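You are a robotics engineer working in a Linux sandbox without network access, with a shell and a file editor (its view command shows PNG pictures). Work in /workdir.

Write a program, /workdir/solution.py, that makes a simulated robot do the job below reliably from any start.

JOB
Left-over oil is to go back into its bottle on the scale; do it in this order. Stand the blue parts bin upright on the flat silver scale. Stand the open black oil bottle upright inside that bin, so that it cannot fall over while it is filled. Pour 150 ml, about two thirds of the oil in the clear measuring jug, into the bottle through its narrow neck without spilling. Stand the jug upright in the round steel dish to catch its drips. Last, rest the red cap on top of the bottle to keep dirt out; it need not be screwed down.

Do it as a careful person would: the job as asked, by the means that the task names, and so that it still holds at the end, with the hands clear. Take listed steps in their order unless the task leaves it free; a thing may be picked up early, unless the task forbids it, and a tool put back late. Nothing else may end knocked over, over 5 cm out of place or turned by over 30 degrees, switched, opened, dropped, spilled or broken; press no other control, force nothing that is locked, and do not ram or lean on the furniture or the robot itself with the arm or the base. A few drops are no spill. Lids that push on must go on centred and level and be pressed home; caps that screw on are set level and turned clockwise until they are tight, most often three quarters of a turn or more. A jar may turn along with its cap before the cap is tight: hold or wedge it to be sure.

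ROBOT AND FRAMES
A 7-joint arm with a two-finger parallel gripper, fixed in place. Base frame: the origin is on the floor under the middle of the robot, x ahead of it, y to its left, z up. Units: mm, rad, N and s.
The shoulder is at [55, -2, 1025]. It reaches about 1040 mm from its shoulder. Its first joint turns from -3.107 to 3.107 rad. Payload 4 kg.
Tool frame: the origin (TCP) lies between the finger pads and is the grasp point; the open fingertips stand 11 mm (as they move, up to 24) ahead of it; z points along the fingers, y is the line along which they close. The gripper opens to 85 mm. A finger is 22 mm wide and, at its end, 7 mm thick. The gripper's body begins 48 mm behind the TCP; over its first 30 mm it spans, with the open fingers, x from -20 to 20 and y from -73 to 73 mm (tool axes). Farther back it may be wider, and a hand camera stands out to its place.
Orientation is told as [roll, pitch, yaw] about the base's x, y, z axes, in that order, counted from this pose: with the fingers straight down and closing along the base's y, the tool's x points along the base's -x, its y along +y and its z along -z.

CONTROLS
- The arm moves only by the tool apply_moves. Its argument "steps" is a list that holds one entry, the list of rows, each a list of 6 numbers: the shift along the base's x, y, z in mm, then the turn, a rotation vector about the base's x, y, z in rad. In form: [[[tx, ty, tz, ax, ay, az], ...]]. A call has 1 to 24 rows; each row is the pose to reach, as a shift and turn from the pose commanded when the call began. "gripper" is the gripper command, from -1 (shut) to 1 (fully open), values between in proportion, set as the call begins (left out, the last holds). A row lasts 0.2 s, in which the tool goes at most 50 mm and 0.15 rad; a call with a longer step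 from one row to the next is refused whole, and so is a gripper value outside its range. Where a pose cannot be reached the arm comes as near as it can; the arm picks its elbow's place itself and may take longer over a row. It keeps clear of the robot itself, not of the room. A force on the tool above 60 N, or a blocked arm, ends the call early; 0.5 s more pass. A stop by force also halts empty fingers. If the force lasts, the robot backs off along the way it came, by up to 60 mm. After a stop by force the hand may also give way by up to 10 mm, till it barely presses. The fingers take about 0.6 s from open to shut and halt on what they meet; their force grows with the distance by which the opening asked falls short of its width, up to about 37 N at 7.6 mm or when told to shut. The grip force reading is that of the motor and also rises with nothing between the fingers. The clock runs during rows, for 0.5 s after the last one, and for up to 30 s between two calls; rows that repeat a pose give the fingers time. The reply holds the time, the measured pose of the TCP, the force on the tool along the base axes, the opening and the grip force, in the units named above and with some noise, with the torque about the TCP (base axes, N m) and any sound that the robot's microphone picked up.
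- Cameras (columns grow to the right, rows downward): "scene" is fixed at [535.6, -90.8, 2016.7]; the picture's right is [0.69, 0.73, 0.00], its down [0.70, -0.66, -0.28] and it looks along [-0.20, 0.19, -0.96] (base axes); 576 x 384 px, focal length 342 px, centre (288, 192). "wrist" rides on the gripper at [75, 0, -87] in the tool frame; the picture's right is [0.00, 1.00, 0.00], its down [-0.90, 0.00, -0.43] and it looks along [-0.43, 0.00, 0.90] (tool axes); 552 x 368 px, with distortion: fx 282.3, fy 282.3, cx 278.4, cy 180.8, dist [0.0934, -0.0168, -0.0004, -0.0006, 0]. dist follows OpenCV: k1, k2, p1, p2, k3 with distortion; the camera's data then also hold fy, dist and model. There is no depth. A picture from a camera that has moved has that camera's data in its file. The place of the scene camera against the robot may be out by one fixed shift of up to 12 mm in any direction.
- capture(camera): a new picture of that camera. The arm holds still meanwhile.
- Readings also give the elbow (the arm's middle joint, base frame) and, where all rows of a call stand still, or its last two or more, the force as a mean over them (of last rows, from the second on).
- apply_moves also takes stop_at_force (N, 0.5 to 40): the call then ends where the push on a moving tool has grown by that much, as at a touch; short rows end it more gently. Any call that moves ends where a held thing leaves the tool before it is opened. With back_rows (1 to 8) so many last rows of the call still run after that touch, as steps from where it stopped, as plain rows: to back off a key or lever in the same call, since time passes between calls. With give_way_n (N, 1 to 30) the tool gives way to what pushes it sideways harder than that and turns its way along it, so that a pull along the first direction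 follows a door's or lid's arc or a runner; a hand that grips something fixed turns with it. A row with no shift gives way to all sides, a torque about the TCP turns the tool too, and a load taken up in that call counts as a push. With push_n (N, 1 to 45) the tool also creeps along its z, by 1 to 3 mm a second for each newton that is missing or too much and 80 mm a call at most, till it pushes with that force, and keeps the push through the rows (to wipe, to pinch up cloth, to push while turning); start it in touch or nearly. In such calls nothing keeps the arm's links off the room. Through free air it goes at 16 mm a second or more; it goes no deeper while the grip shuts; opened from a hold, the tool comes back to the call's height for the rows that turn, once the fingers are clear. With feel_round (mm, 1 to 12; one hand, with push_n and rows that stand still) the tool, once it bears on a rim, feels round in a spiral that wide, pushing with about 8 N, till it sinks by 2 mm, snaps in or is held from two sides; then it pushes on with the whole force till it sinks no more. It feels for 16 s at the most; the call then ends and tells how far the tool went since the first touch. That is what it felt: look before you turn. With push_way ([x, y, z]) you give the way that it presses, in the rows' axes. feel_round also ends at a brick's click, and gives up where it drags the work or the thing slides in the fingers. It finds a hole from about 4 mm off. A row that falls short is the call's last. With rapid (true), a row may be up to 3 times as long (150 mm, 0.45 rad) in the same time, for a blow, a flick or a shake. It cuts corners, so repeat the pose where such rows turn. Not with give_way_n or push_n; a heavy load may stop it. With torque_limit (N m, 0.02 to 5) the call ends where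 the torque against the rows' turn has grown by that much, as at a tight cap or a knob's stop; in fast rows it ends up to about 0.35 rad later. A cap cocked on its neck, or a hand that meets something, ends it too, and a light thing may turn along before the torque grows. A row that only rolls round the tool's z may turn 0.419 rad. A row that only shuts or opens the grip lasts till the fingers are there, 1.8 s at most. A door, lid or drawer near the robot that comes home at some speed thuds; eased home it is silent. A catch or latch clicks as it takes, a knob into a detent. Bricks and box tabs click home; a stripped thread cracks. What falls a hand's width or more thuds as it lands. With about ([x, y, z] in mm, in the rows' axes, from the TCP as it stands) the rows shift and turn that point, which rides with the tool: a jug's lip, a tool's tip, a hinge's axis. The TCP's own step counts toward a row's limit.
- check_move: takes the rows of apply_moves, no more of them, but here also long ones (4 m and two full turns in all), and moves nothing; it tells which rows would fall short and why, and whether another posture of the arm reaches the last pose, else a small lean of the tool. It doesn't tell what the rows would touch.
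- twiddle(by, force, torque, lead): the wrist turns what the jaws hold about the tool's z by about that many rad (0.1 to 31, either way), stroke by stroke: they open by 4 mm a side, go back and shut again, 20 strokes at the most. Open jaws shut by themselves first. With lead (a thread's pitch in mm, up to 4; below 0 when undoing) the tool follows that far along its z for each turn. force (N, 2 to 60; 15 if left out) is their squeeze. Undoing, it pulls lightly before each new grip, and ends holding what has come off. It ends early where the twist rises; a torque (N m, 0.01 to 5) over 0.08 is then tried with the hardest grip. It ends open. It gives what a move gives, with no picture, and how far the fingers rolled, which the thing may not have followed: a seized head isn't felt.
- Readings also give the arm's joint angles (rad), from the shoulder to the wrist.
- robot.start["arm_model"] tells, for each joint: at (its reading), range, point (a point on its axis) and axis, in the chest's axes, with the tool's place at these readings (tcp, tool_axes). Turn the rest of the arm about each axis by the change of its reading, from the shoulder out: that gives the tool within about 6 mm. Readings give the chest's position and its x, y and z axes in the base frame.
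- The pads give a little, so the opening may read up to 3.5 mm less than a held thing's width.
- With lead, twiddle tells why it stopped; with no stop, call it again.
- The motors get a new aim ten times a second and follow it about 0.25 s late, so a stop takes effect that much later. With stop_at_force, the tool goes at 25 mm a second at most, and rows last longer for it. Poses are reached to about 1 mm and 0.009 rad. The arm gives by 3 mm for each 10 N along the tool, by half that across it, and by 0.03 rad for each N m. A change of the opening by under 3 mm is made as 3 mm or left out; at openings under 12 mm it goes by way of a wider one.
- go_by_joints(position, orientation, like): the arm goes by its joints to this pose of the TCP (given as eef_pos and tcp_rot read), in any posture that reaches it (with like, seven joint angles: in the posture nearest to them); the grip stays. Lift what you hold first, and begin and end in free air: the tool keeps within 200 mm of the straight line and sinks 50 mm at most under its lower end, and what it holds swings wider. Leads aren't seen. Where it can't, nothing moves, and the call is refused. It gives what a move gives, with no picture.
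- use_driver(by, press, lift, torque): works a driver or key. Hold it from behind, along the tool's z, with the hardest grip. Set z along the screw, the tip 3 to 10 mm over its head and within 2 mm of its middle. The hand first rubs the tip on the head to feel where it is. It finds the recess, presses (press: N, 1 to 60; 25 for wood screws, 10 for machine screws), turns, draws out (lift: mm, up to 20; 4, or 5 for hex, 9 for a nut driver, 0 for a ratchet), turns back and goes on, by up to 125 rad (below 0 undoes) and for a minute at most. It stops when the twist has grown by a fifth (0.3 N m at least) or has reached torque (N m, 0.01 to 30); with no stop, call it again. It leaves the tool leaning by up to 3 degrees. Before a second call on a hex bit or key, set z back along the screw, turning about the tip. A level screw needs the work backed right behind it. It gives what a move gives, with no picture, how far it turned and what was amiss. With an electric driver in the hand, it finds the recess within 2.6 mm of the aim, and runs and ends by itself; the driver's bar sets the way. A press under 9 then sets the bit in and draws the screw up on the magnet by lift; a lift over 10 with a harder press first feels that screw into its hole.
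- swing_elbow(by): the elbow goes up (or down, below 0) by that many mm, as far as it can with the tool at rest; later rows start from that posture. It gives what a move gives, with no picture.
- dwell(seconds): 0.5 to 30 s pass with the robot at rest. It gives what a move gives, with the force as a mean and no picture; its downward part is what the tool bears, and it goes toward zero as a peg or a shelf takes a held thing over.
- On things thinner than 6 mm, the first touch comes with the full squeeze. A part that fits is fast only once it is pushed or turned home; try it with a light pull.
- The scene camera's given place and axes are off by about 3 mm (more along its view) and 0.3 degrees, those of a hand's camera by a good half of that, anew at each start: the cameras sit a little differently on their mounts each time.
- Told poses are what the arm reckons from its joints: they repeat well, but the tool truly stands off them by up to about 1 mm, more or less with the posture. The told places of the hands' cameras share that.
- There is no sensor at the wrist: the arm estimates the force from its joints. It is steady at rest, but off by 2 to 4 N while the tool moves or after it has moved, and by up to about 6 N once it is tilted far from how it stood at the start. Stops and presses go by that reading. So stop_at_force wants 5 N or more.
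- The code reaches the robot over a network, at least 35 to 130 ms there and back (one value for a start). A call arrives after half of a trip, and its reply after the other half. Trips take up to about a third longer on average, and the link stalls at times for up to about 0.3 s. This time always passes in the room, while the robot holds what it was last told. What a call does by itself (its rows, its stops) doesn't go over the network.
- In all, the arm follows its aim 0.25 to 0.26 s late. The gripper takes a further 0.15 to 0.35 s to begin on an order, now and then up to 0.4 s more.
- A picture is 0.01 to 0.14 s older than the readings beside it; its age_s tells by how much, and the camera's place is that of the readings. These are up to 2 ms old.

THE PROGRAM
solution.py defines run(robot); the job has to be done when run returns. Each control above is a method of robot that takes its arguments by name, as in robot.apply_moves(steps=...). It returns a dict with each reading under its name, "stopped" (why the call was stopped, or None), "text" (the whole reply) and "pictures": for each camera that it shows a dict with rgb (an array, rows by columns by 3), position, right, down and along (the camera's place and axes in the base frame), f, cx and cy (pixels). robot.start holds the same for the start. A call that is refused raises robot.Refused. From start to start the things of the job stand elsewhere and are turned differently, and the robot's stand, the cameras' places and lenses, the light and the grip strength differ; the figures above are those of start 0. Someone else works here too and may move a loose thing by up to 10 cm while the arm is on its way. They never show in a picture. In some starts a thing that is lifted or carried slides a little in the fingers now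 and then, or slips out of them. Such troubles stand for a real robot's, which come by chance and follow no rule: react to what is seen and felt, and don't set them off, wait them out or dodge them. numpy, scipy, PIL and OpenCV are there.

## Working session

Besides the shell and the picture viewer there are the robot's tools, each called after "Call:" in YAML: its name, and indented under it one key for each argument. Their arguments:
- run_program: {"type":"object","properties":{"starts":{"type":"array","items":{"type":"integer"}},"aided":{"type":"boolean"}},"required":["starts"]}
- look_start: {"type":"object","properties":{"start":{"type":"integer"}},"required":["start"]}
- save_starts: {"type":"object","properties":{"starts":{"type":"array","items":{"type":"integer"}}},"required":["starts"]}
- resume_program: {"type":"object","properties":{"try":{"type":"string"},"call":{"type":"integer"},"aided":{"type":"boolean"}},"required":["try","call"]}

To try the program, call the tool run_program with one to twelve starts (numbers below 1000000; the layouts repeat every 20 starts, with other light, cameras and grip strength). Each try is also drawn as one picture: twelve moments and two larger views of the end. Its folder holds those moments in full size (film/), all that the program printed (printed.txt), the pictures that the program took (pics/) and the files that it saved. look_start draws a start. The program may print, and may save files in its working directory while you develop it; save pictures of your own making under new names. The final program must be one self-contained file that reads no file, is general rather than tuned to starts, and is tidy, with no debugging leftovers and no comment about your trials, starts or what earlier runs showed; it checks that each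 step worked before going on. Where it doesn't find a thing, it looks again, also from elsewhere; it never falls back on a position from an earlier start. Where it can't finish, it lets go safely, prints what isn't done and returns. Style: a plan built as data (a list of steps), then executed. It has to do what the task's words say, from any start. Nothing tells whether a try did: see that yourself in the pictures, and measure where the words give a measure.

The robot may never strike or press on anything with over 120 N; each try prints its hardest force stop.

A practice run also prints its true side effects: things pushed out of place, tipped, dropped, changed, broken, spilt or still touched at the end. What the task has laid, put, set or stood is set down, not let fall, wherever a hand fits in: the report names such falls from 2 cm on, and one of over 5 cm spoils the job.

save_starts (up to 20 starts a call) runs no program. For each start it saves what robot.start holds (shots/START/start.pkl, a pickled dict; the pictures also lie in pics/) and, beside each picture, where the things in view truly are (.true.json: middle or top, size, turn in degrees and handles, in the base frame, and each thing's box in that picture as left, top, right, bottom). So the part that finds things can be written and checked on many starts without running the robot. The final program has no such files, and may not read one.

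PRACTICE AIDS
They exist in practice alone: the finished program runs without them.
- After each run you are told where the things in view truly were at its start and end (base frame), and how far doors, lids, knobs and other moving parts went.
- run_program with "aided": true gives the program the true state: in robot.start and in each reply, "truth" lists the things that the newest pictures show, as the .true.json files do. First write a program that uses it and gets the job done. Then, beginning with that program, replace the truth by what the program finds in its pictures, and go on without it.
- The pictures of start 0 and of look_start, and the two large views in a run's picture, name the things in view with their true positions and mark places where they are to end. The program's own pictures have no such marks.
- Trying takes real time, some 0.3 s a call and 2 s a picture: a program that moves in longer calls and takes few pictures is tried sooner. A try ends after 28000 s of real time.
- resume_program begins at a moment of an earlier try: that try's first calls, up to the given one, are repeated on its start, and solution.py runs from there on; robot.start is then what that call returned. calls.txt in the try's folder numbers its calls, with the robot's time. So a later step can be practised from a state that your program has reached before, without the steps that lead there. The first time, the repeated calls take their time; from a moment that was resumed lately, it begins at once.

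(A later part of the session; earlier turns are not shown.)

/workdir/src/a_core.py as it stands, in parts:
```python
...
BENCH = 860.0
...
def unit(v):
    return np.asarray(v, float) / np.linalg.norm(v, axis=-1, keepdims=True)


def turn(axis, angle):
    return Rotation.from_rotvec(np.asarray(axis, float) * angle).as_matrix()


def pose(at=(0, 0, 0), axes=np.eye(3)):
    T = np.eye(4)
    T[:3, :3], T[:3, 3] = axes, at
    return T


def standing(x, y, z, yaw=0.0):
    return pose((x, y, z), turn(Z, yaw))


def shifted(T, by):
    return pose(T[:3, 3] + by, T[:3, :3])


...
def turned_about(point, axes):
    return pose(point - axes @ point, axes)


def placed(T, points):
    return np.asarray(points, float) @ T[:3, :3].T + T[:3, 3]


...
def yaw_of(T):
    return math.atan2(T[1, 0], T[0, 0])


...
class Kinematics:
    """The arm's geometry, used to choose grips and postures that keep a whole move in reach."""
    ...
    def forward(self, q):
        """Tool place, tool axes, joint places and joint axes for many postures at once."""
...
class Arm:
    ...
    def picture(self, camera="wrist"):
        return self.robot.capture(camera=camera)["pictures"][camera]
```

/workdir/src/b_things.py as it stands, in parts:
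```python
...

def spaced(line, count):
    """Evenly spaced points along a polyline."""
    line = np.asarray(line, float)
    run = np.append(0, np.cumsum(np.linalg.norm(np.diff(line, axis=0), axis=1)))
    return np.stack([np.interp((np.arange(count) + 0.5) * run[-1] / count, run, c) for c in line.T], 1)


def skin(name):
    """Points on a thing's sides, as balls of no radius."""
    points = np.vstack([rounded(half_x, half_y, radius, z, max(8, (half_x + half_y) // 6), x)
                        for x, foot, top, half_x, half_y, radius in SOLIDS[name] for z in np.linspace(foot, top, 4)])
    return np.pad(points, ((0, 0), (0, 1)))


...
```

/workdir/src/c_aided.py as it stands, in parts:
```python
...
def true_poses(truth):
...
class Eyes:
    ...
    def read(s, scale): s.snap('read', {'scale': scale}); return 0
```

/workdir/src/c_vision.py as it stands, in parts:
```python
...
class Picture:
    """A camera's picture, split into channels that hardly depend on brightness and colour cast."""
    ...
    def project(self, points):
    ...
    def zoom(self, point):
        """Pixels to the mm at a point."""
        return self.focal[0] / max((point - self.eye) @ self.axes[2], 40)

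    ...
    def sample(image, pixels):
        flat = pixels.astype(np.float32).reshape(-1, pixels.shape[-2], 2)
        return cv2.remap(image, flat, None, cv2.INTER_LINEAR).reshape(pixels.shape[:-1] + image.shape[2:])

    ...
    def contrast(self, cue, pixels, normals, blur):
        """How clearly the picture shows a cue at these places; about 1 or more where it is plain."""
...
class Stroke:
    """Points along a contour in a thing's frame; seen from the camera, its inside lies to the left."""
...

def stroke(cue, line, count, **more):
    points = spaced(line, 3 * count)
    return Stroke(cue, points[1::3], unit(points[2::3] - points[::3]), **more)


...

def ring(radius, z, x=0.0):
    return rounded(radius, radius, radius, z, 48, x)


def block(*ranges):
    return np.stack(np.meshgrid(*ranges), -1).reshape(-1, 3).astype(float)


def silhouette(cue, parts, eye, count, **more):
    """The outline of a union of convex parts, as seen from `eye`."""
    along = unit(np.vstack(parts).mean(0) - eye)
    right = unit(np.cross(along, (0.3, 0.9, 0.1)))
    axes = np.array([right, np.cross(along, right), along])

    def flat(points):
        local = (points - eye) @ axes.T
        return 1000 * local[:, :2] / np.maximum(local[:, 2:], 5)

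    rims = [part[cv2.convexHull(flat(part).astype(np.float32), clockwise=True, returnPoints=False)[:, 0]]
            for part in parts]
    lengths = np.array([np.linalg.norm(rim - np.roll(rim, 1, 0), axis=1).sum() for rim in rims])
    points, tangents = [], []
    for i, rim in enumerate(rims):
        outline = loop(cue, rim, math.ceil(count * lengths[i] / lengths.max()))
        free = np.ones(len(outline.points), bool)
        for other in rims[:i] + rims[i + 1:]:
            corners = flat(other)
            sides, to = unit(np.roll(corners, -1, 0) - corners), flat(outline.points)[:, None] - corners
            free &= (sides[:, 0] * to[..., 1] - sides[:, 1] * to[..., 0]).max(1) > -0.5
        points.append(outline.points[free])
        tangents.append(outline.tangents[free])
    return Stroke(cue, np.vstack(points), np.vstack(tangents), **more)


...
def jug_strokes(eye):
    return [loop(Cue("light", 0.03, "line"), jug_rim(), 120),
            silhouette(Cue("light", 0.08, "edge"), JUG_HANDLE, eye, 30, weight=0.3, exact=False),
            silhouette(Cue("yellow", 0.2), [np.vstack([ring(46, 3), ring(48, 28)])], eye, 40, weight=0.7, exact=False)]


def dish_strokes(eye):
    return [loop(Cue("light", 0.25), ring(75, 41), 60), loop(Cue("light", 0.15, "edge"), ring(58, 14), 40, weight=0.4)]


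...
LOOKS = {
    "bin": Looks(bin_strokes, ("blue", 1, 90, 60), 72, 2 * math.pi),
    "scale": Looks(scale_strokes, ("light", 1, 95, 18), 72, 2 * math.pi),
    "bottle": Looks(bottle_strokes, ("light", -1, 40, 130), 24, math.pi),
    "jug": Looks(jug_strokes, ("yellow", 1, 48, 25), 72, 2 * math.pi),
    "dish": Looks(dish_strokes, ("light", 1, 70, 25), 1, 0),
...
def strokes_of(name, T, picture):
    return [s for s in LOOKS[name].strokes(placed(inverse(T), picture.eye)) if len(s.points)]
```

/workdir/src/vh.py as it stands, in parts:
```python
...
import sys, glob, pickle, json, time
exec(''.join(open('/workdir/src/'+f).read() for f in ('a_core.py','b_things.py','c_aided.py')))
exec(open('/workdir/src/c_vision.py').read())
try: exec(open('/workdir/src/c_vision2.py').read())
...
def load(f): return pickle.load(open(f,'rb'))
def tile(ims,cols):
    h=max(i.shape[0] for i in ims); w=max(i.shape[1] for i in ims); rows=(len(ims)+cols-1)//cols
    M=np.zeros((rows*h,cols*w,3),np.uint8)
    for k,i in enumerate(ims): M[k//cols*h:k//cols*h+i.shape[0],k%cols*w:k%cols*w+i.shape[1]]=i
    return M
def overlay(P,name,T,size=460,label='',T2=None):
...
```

View /tmp/m.png

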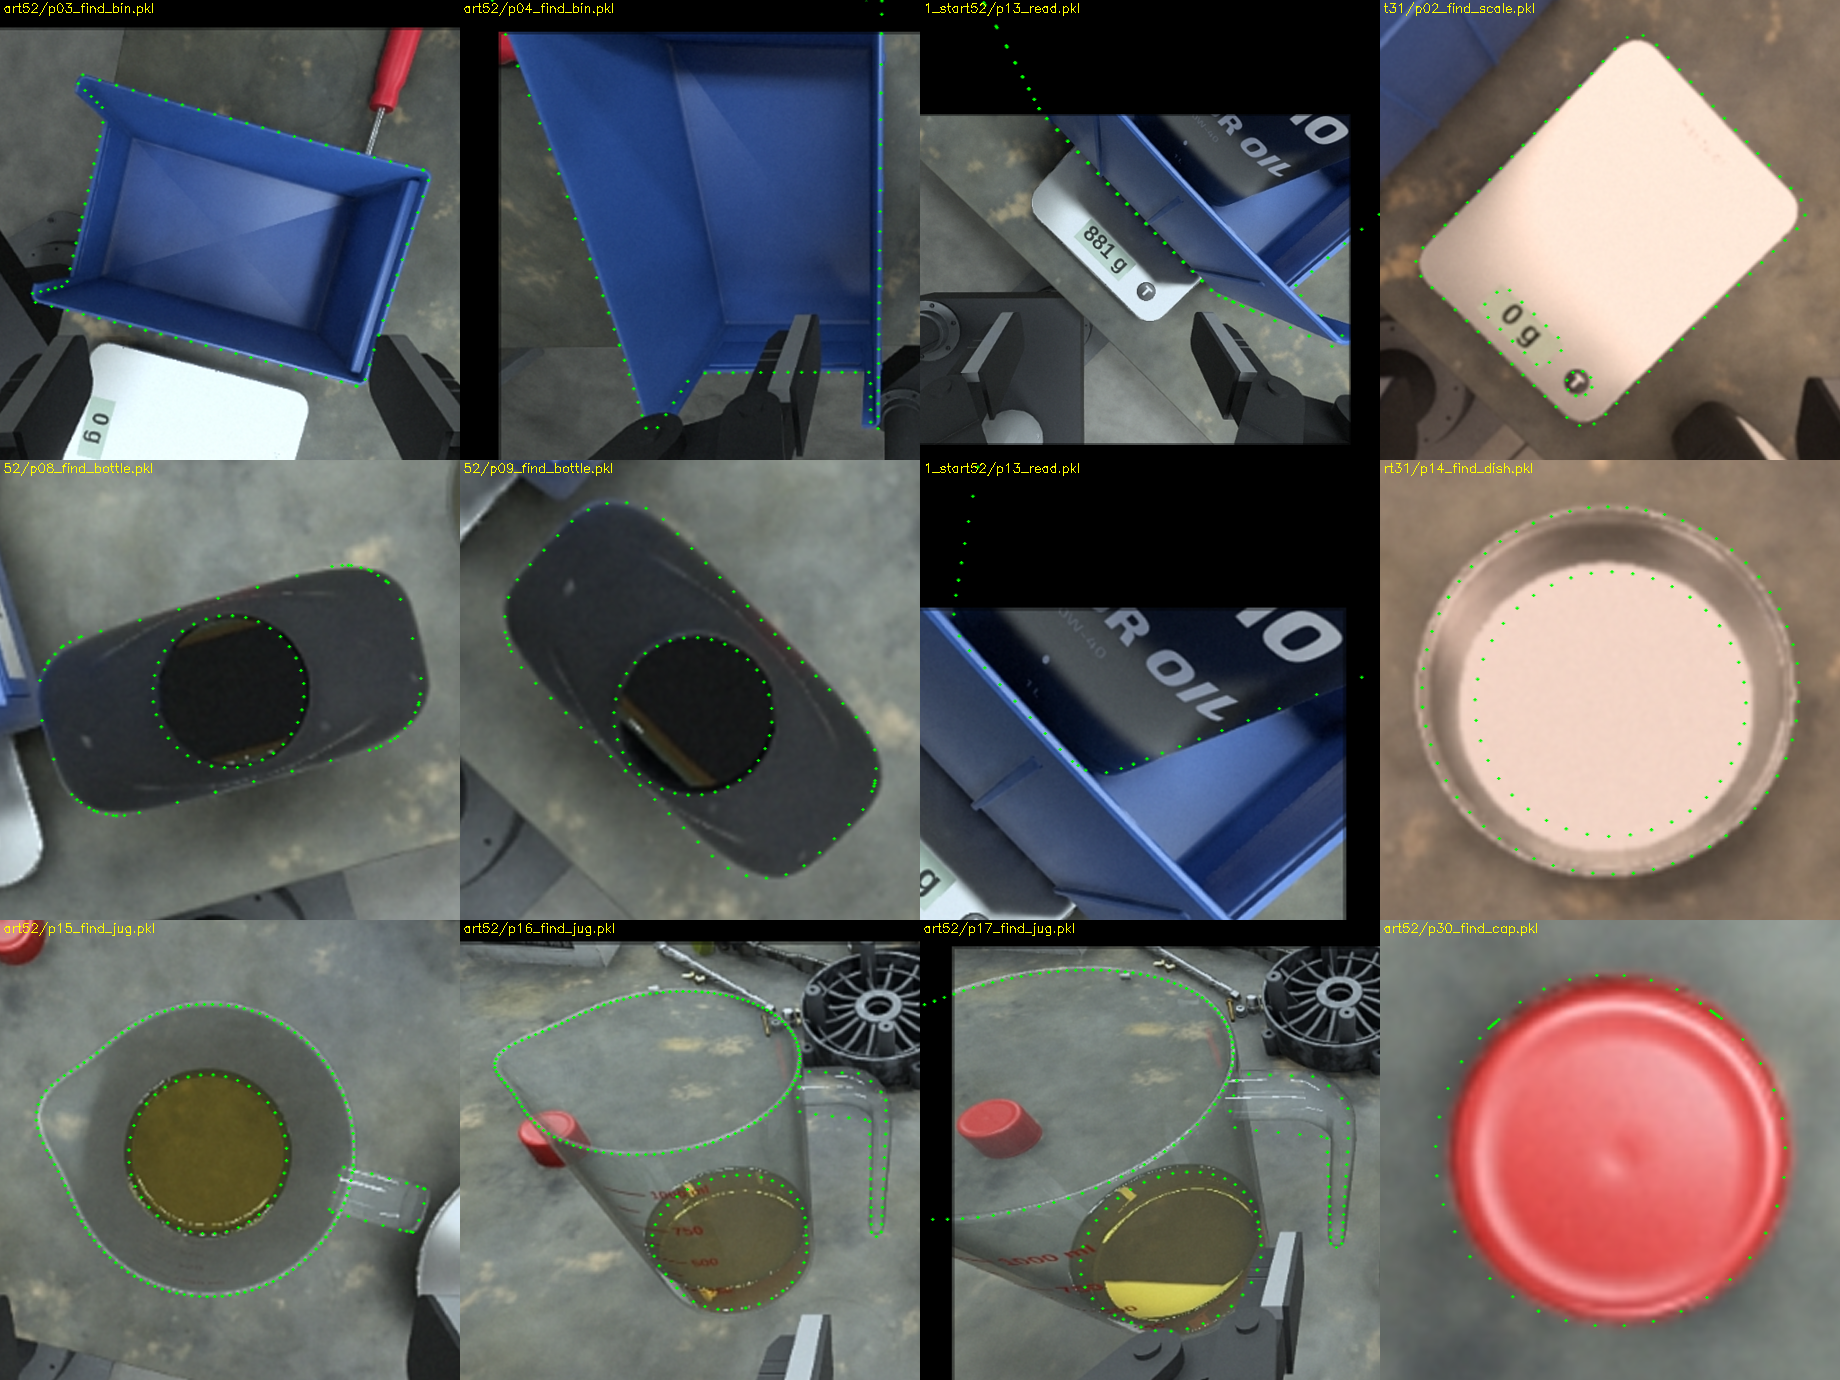

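```bash
cd /workdir/src && python3 - <<'EOF'
s=open('b_things.py').read()
old=s[s.index("def spaced("):s.index("def skin(")]
s=s.replace(old,'''def steps_along(line):
    return np.linalg.norm(np.diff(line, axis=0), axis=1)


def spaced(line, count, steps=None):
    """Evenly spaced points along a polyline, whose steps may be measured in another way."""
    run = np.append(0, np.cumsum(steps_along(line) if steps is None else steps))
    return np.stack([np.interp((np.arange(count) + 0.5) * run[-1] / count, run, c) for c in line.T], 1)


''')
open('b_things.py','w').write(s)
s=open('c_vision.py').read()
old=s[s.index("def stroke("):s.index("def ring(")]
s=s.replace(old,'''def closed(line):
    return np.vstack([line, line[:1]])


def loop(cue, corners, count, steps=None, **more):
    points = spaced(closed(corners), 3 * count, steps)
    return Stroke(cue, points[1::3], unit(points[2::3] - points[::3]), **more)


''')
s=s.replace('''    lengths = np.array([np.linalg.norm(rim - np.roll(rim, 1, 0), axis=1).sum() for rim in rims])
''','''    steps = [steps_along(closed(flat(rim))) for rim in rims]
''')
s=s.replace("outline = loop(cue, rim, math.ceil(count * lengths[i] / lengths.max()))","outline = loop(cue, rim, math.ceil(count * sum(steps[i]) / max(map(sum, steps))), steps[i])")
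s=s.replace("ring(58, 14), 40","ring(63, 12), 40").replace("[ring(46, 3), ring(48, 28)]","[ring(47, 3), ring(49.5, 30)]")
open('c_vision.py','w').write(s)
EOF
cat > c_vision2.py <<'EOF'


# ---------------------------------------------------------------- fitting shapes to pictures

def grid(spread, step, first=X, second=Y):
    """Shifts that fill a disc."""
    line = np.arange(-(spread // step), spread // step + 1) * step
    a, b = np.meshgrid(line, line)
    inside = np.hypot(a, b) <= spread
    return np.outer(a[inside], first) + np.outer(b[inside], second)


def match(picture, name, T, shifts, blur):
    """How well a thing's contours match the picture, from 0 to 1, for each shift of pose T."""
    strokes = strokes_of(name, T, picture)
    total = np.zeros(len(shifts))
    for stroke in strokes:
        pixels = picture.project(placed(T, stroke.points) + shifts[:, None])
        plain = np.tanh(picture.contrast(stroke.cue, pixels, picture.normals(T, stroke)[1], blur))
        seen = picture.sample(picture.open, pixels)
        total += stroke.weight * (seen * plain + (1 - seen) * 0.25).mean(1)
    return total / sum(stroke.weight for stroke in strokes)


def search(picture, name, poses, shifts, blur):
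    """The best match among these poses and shifts."""
    scores = np.array([match(picture, name, T, shifts, blur) for T in poses])
    which, where = np.unravel_index(scores.argmax(), scores.shape)
    return shifted(poses[which], shifts[where]), scores.max()


def refine(picture, name, T, freedoms):
    """Draws a thing's contours onto the edges near them. `freedoms` are small moves of the pose, of about 1 mm."""
    for reach in (4, 3, 2, 2):
        across, rows, misses = np.arange(-reach, reach + 0.1, 0.25), [], []
        for stroke in strokes_of(name, T, picture):
            pixels, normals = picture.normals(T, stroke)
            probes = pixels + across[:, None, None] * normals
            plain = picture.contrast(stroke.cue, probes, normals, 0.7) * (picture.sample(picture.open, probes).min(0) > 0.9)
            peak = (plain * np.exp(-0.5 * (across / reach) ** 2)[:, None]).argmax(0)
            near = np.maximum(plain - 0.6 * plain[peak, np.arange(len(peak))], 0) * (abs(across[:, None] - across[peak]) < 1.6)
            miss = across @ near / (near.sum(0) + 1e-9)
            weight = np.tanh(np.maximum(plain.max(0), 0)) * (1 if stroke.exact else 0.2) / (1 + (3 * miss / reach) ** 2)
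            weight = np.sqrt(weight * stroke.weight / len(peak))
            rows.append(weight[:, None] * np.stack([((picture.project(placed(free(T, 1), stroke.points)) - pixels)
                                                     * normals).sum(1) for free in freedoms], 1))
            misses.append(weight * miss)
        J = np.vstack(rows)
        amounts = np.linalg.solve(J.T @ J + 1e-3 * np.eye(len(freedoms)), J.T @ np.concatenate(misses))
        for free, amount in zip(freedoms, amounts):
            T = free(T, amount)
    return T


def sliding(way):
    return lambda T, amount: shifted(T, amount * way)


def turning(axis, point=None):
    return lambda T, amount: turned_about(T[:3, 3] if point is None else point, turn(axis, amount / 70)) @ T


def locate(picture, name, start, spread, any_way):
    """The standing pose of a thing near `start`, turned any way or much like it, and how well it matches."""
    looks = LOOKS[name]
    pixel = 1 / picture.zoom(placed(start, Z * looks.blob[3]))
    step = looks.period / looks.turns
    yaws = np.arange(looks.turns) * step if any_way or not step else np.arange(-3, 4) * step
    blur = float(np.clip(round(3 / pixel), 1, 4))
    T = search(picture, name, [start @ standing(0, 0, 0, yaw) for yaw in yaws], grid(spread, 1.5 * blur * pixel), blur)[0]
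    yaws = np.arange(looks.turns) * step if name == "jug" and any_way else np.unique(np.arange(-2, 3) * step / 2)
    T = search(picture, name, [T @ standing(0, 0, 0, yaw) for yaw in yaws], grid(2.5 * blur * pixel, pixel), 1.0)[0]
    T = refine(picture, name, T, [sliding(X), sliding(Y)] + [turning(Z)] * bool(step))
    return T, match(picture, name, T, np.zeros((1, 3)), 1.0)[0]


def spots(picture, name, level, centre, spread, count):
    """Places on a level where a patch of a thing's colour and size shows, the plainest first."""
    channel, sign, radius, height = LOOKS[name].blob
    step = radius / 5
    line = np.arange(-spread - 2 * radius, spread + 2 * radius, step)
    places = np.stack([*np.meshgrid(centre[0] + line, centre[1] + line), np.full((len(line),) * 2, level + height)], -1)
    pixels = picture.project(places)
    seen = picture.sample(picture.open, pixels)
    values = sign * picture.sample(picture.channel(channel, 1.0), pixels) * seen
    inner, outer = (ndimage.gaussian_filter(values, size) / (ndimage.gaussian_filter(seen, size) + 1e-3) for size in (2.5, 7))
    patch = (inner - outer) * (ndimage.gaussian_filter(seen, 2.5) > 0.4)
    peaks = (patch == ndimage.maximum_filter(patch, 7)) & (patch > 0.01)
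    peaks &= np.linalg.norm(places[..., :2] - centre[:2], axis=-1) < spread
    return (places[peaks] - height * Z)[np.argsort(-patch[peaks])[:count]]


def finger_blocks(tool, opening):
    """Convex pieces that cover the gripper as the wrist camera sees it."""
    half = opening / 2
    tip = 25 - 13 * (opening / 85) ** 2
    pieces = [block((-22, 22), (-66, 66), (-75, -47))]
    for side in (-1, 1):
        pieces += [block((-12, 12), (side * (half - 1), side * (half + 9)), (tip - 40, tip + 1)),
                   block((-15, 15), (side * (half + 5), side * (half + 22)), (tip - 62, tip - 24)),
                   np.vstack([block((-20, 20), (side * (half + 8), side * (half + 34)), tip - 40),
                              block((-20, 20), (side * 12, side * 70), -62)])]
    return [placed(tool, piece) for piece in pieces]
EOF
python3 - <<'EOF'
exec(open('/workdir/src/vh.py').read())
ims=[]
for r,n in [('021_start52',3),('021_start52',4),('021_start52',5),('021_start52',10),('021_start52',16),('021_start52',31)]:
    f=glob.glob(f'/workdir/runs/{r}/p{n:02d}*')[0]; d=load(f); P=Picture(d['pic'],finger_blocks(d['pose'],d['width']))
    im=P.rgb[:,:,::-1].astype(np.uint8).copy(); im=(255*(im/255)**.6).astype(np.uint8); cv2.drawContours(im,cv2.findContours((P.open<.5).astype(np.uint8),cv2.RETR_LIST,1)[0],-1,(0,255,0),1); ims.append(im)
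cv2.imwrite('/tmp/m.png',tile(ims,3))
EOF
```

```text
(no output)
```

View /tmp/m.png

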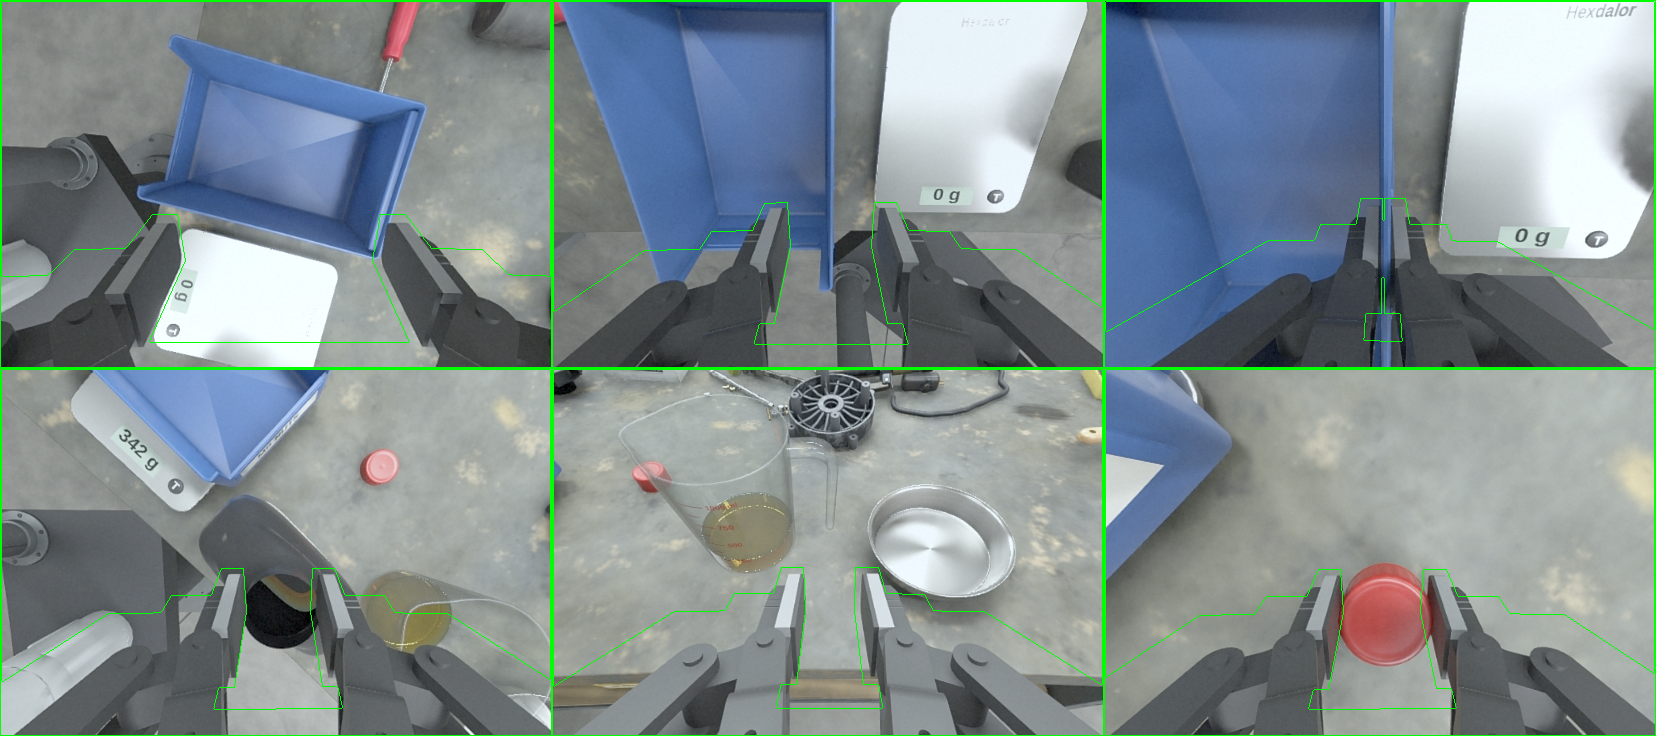

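```bash
cd /workdir/src && python3 - <<'EOF'
s=open('c_vision2.py').read()
s=s.replace('''block((-15, 15), (side * (half + 5), side * (half + 22)), (tip - 62, tip - 24)),
                   np.vstack([block((-20, 20), (side * (half + 8), side * (half + 34)), tip - 40),
                              block((-20, 20), (side * 12, side * 70), -62)])]''','''block((-14, 14), (side * (half + 4), side * (half + 18)), (tip - 62, tip - 28)),
                   np.vstack([block((-20, 20), (side * (half + 6), side * (half + 27)), tip - 47),
                              block((-20, 20), (side * 12, side * 66), -68)])]''')
s+='''

def arm_blocks(model, joints):
    """Convex pieces that cover the arm as the scene camera sees it."""
    at, _, points, _ = model.forward(joints[None])
    places = [points[0, 0] - 100 * Z, points[0, 1], points[0, 3], points[0, 5], at[0]]
    ball = np.vstack([ring(62, 0), ring(40, 50), ring(40, -50)])
    return [np.vstack([a + ball, b + ball]) for a, b in zip(places, places[1:])]


def sightings(picture, name, level, centre, spread, count):
    """(match, pose) of the likeliest places for a thing within `spread` of `centre`, the best first."""
    places = spots(picture, name, level, centre, spread, count)
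    found = [locate(picture, name, pose(place), 12 + 0.35 * LOOKS[name].blob[2], True)[::-1] for place in places]
    return sorted(found, key=lambda pair: -pair[0])
'''
open('c_vision2.py','w').write(s)
EOF
cat > ev_scene.py <<'EOF'
exec(open('/workdir/src/vh.py').read())
def err(name,T,G):
    p=LOOKS[name].period or 1e-9; dy=(yaw_of(T)-yaw_of(G)+p/2)%p-p/2
    return np.linalg.norm(T[:2,3]-G[:2,3]),math.degrees(dy)
items=[]
for n in range(20):
    st=load(f'/workdir/shots/{n}/start.pkl'); items.append((f's{n}',st['pictures']['scene'],np.array(st['joint angles']),true_poses(json.load(open(f'/workdir/shots/{n}/pics/000_scene.true.json'))['things'])))
K=Kinematics(st)
for f in sorted(glob.glob('/workdir/runs/0[2-9]*/p01_scene.pkl')):
    d=load(f); items.append((f.split('/')[3][-7:],d['pic'],d['joints'],d['all']))
if __name__=='__main__':
  for lab,pic,q,tr in items[int(sys.argv[1])::2]:
    P=Picture(pic,arm_blocks(K,q)); t=time.time(); out=lab.ljust(8)
    for name in LOOKS:
        F=sightings(P,name,BENCH,K.shoulder,950,12 if name in('bottle','dish') else 5)
        good=[(s,T) for s,T in F if err(name,T,tr[name])[0]<30]; bad=[s for s,T in F if err(name,T,tr[name])[0]>=30]
        out+=f" {name[:3]} "+(f"{good[0][0]:.2f}/{max(bad,default=0):.2f} {err(name,good[0][1],tr[name])[0]:2.0f} {err(name,good[0][1],tr[name])[1]:4.0f}" if good else f"MISS/{max(bad,default=0):.2f}        ")+('!' if good and max(bad,default=0)>good[0][0] else '|')
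    print(out,round(time.time()-t,1),flush=True)
EOF
export OMP_NUM_THREADS=1; (python3 ev_scene.py 0 > /tmp/f1.txt & python3 ev_scene.py 1 > /tmp/f2.txt; wait); cat /tmp/f1.txt /tmp/f2.txt
```

```text
s0       bin 0.93/0.22  9    0| sca 0.78/0.34 11    0| bot 0.72/0.45 13   -2| jug 0.40/0.28 14  -12| dis 0.59/0.54 14    0| cap 0.71/0.85 13    0! 4.6
s2       bin 0.92/0.20 13   -0| sca 0.85/0.36 13   -0| bot MISS/0.73        | jug 0.39/0.25 14   10| dis 0.45/0.44 14    0| cap 0.87/0.86 13    0| 4.4
s4       bin 0.92/0.20 10    1| sca 0.74/0.36  8    0| bot 0.74/0.59  8    2| jug 0.39/0.21  8   -0| dis 0.57/0.56 12    0| cap 0.79/0.88 11    0! 4.1
s6       bin 0.81/0.20  3    0| sca 0.90/0.32  3   -0| bot 0.53/0.39  3   -6| jug 0.56/0.30  3   -0| dis 0.63/0.36  3    0| cap 0.89/0.29  3    0| 6.1
s8       bin 0.89/0.23  9 -180| sca 0.88/0.38  7   -0| bot 0.84/0.81  5   -1| jug 0.40/0.15  6   -0| dis 0.58/0.57 12    0| cap 0.81/0.86  6    0! 4.2
s10      bin 0.84/0.19 19  178| sca 0.86/0.42 14    0| bot 0.74/0.66 14   -2| jug 0.45/0.31 15   -0| dis 0.72/0.58 13    0| cap 0.76/0.86 16    0! 4.1
s12      bin 0.80/0.22  6    0| sca 0.89/0.38  8   -0| bot 0.52/0.45  8   -5| jug 0.51/0.31  9   -0| dis 0.57/0.41 13    0| cap 0.85/0.29  9    0| 5.4
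s14      bin 0.81/0.22  2  180| sca 0.91/0.32  7   -0| bot 0.75/0.46  9   -3| jug 0.55/0.36  8   -1| dis 0.62/0.31  9    0| cap 0.84/0.46  8    0| 6.2
s16      bin 0.82/0.23  2  180| sca 0.82/0.29  7   -0| bot 0.79/0.45  9   -2| jug 0.47/0.33  7    1| dis 0.59/0.51 12    0| cap 0.79/0.39  8    0| 5.1
s18      bin 0.87/0.21 15    0| sca 0.81/0.31 13   -0| bot 0.85/0.81 13   -0| jug 0.24/0.15 10    8| dis 0.51/0.50 12    0| cap 0.53/0.85 11    0! 4.3
start21  bin 0.87/0.25  6  180| sca 0.77/0.38  2   -0| bot 0.63/0.50  4   -3| jug 0.27/0.19  2   -3| dis 0.68/0.51  1    0| cap 0.87/0.87  4    0! 4.3
start31  bin 0.84/0.21  4    0| sca 0.91/0.24  4   -0| bot 0.54/0.46  3   -3| jug 0.53/0.35  4   -0| dis 0.59/0.37  4    0| cap 0.87/0.79  4    0| 5.8
start52  bin 0.91/0.22  6    0| sca 0.84/0.33  4   -0| bot 0.77/0.72  4   -2| jug 0.35/0.29  2   -2| dis 0.69/0.57  4    0| cap 0.68/0.87  4    0! 4.1
s1       bin 0.66/0.18 28  180| sca 0.80/0.33 12   -0| bot 0.70/0.54 12    3| jug 0.49/0.29 13    0| dis 0.57/0.51 13    0| cap 0.80/0.61 13    0| 4.5
s3       bin 0.77/0.21  8    0| sca 0.91/0.28  8   -0| bot 0.83/0.44  6    1| jug 0.52/0.34  7   -0| dis 0.63/0.41  6    0| cap 0.82/0.29  8    0| 5.6
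s5       bin 0.83/0.19 16   -0| sca 0.86/0.32 17   -0| bot 0.60/0.47 14    1| jug 0.45/0.34 16   -0| dis 0.74/0.36 17    0| cap 0.80/0.74 17    0| 6.4
s7       bin MISS/0.35        | sca MISS/0.42        | bot 0.80/0.39  8   -0| jug 0.44/0.32 10  -13| dis 0.46/0.34 13    0| cap 0.94/0.67  7    0| 6.6
s9       bin 0.84/0.21  7   -0| sca 0.93/0.38  8   -0| bot 0.60/0.41 10    1| jug 0.57/0.15  9   -0| dis 0.60/0.35 10    0| cap 0.88/0.75  8    0| 6.8
s11      bin 0.85/0.20 15  179| sca 0.80/0.32 14   -0| bot 0.81/0.47 15    1| jug 0.39/0.29 17    1| dis 0.67/0.56 12    0| cap 0.53/0.84 13    0! 4.2
s13      bin 0.83/0.20  4   -0| sca 0.79/0.34  5   -0| bot 0.86/0.49  5   -1| jug 0.39/0.31  6    0| dis 0.60/0.57  7    0| cap 0.55/0.62  5    0! 5.1
s15      bin 0.88/0.21 10   -0| sca 0.79/0.38 10    0| bot 0.74/0.54 10    5| jug 0.47/0.26 12    1| dis 0.51/0.66 14    0! cap 0.83/0.83 12    0! 4.2
s17      bin 0.79/0.20 17   -0| sca 0.69/0.34 13   -0| bot 0.76/0.43 14    1| jug 0.38/0.28 12    0| dis 0.55/0.38  9    0| cap 0.65/0.86 11   -0! 4.3
s19      bin 0.85/0.24  6    0| sca 0.82/0.41  7   -0| bot 0.86/0.44  8    0| jug 0.49/0.38  9   -0| dis 0.63/0.37 10    0| cap 0.65/0.78  8    0! 6.0
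start26  bin 0.85/0.18  8   -0| sca 0.88/0.35  7   -1| bot 0.84/0.73  6   -1| jug 0.33/0.34  7   -1! dis 0.57/0.48  6    0| cap 0.65/0.83  8    0! 5.0
start37  bin 0.58/0.22  9    0| sca 0.91/0.24  6   -0| bot 0.87/0.46  6   -0| jug 0.47/0.34  6    0| dis 0.63/0.35  4    0| cap 0.83/0.46  6   -0| 5.4
start75  bin 0.85/0.17  5  180| sca 0.90/0.38  8   -0| bot 0.82/0.71  8    1| jug 0.31/0.15  7   -0| dis 0.55/0.50  7    0| cap 0.82/0.86  6    0! 4.9
```

```bash
cd /workdir/src && cat > /tmp/t.py <<'EOF'
__name__='x'
exec(open('/workdir/src/ev_scene.py').read())
D={i[0]:i for i in items}; ims=[]
for lab,name in [('s2','bottle'),('s8','bottle'),('s18','bottle'),('s6','bottle'),('start31','bottle'),('s15','dish'),('s4','dish'),('s18','cap'),('s13','cap'),('s19','cap'),('start26','jug'),('s18','jug'),('s1','bin'),('s8','bin')]:
    _,pic,q,tr=D[lab]; P=Picture(pic,arm_blocks(K,q)); F=sightings(P,name,BENCH,K.shoulder,950,12)
    good=[(s,T) for s,T in F if err(name,T,tr[name])[0]<30] or [(0,tr[name])]; bad=[(s,T) for s,T in F if err(name,T,tr[name])[0]>=30]
    for s,T in (good[0],bad[0]): ims.append(overlay(P,name,T,230,f'{lab} {s:.2f} {T[:2,3].round()}'))
cv2.imwrite('/tmp/m.png',tile(ims,8))
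EOF
python3 /tmp/t.py
```

```text
(no output)
```

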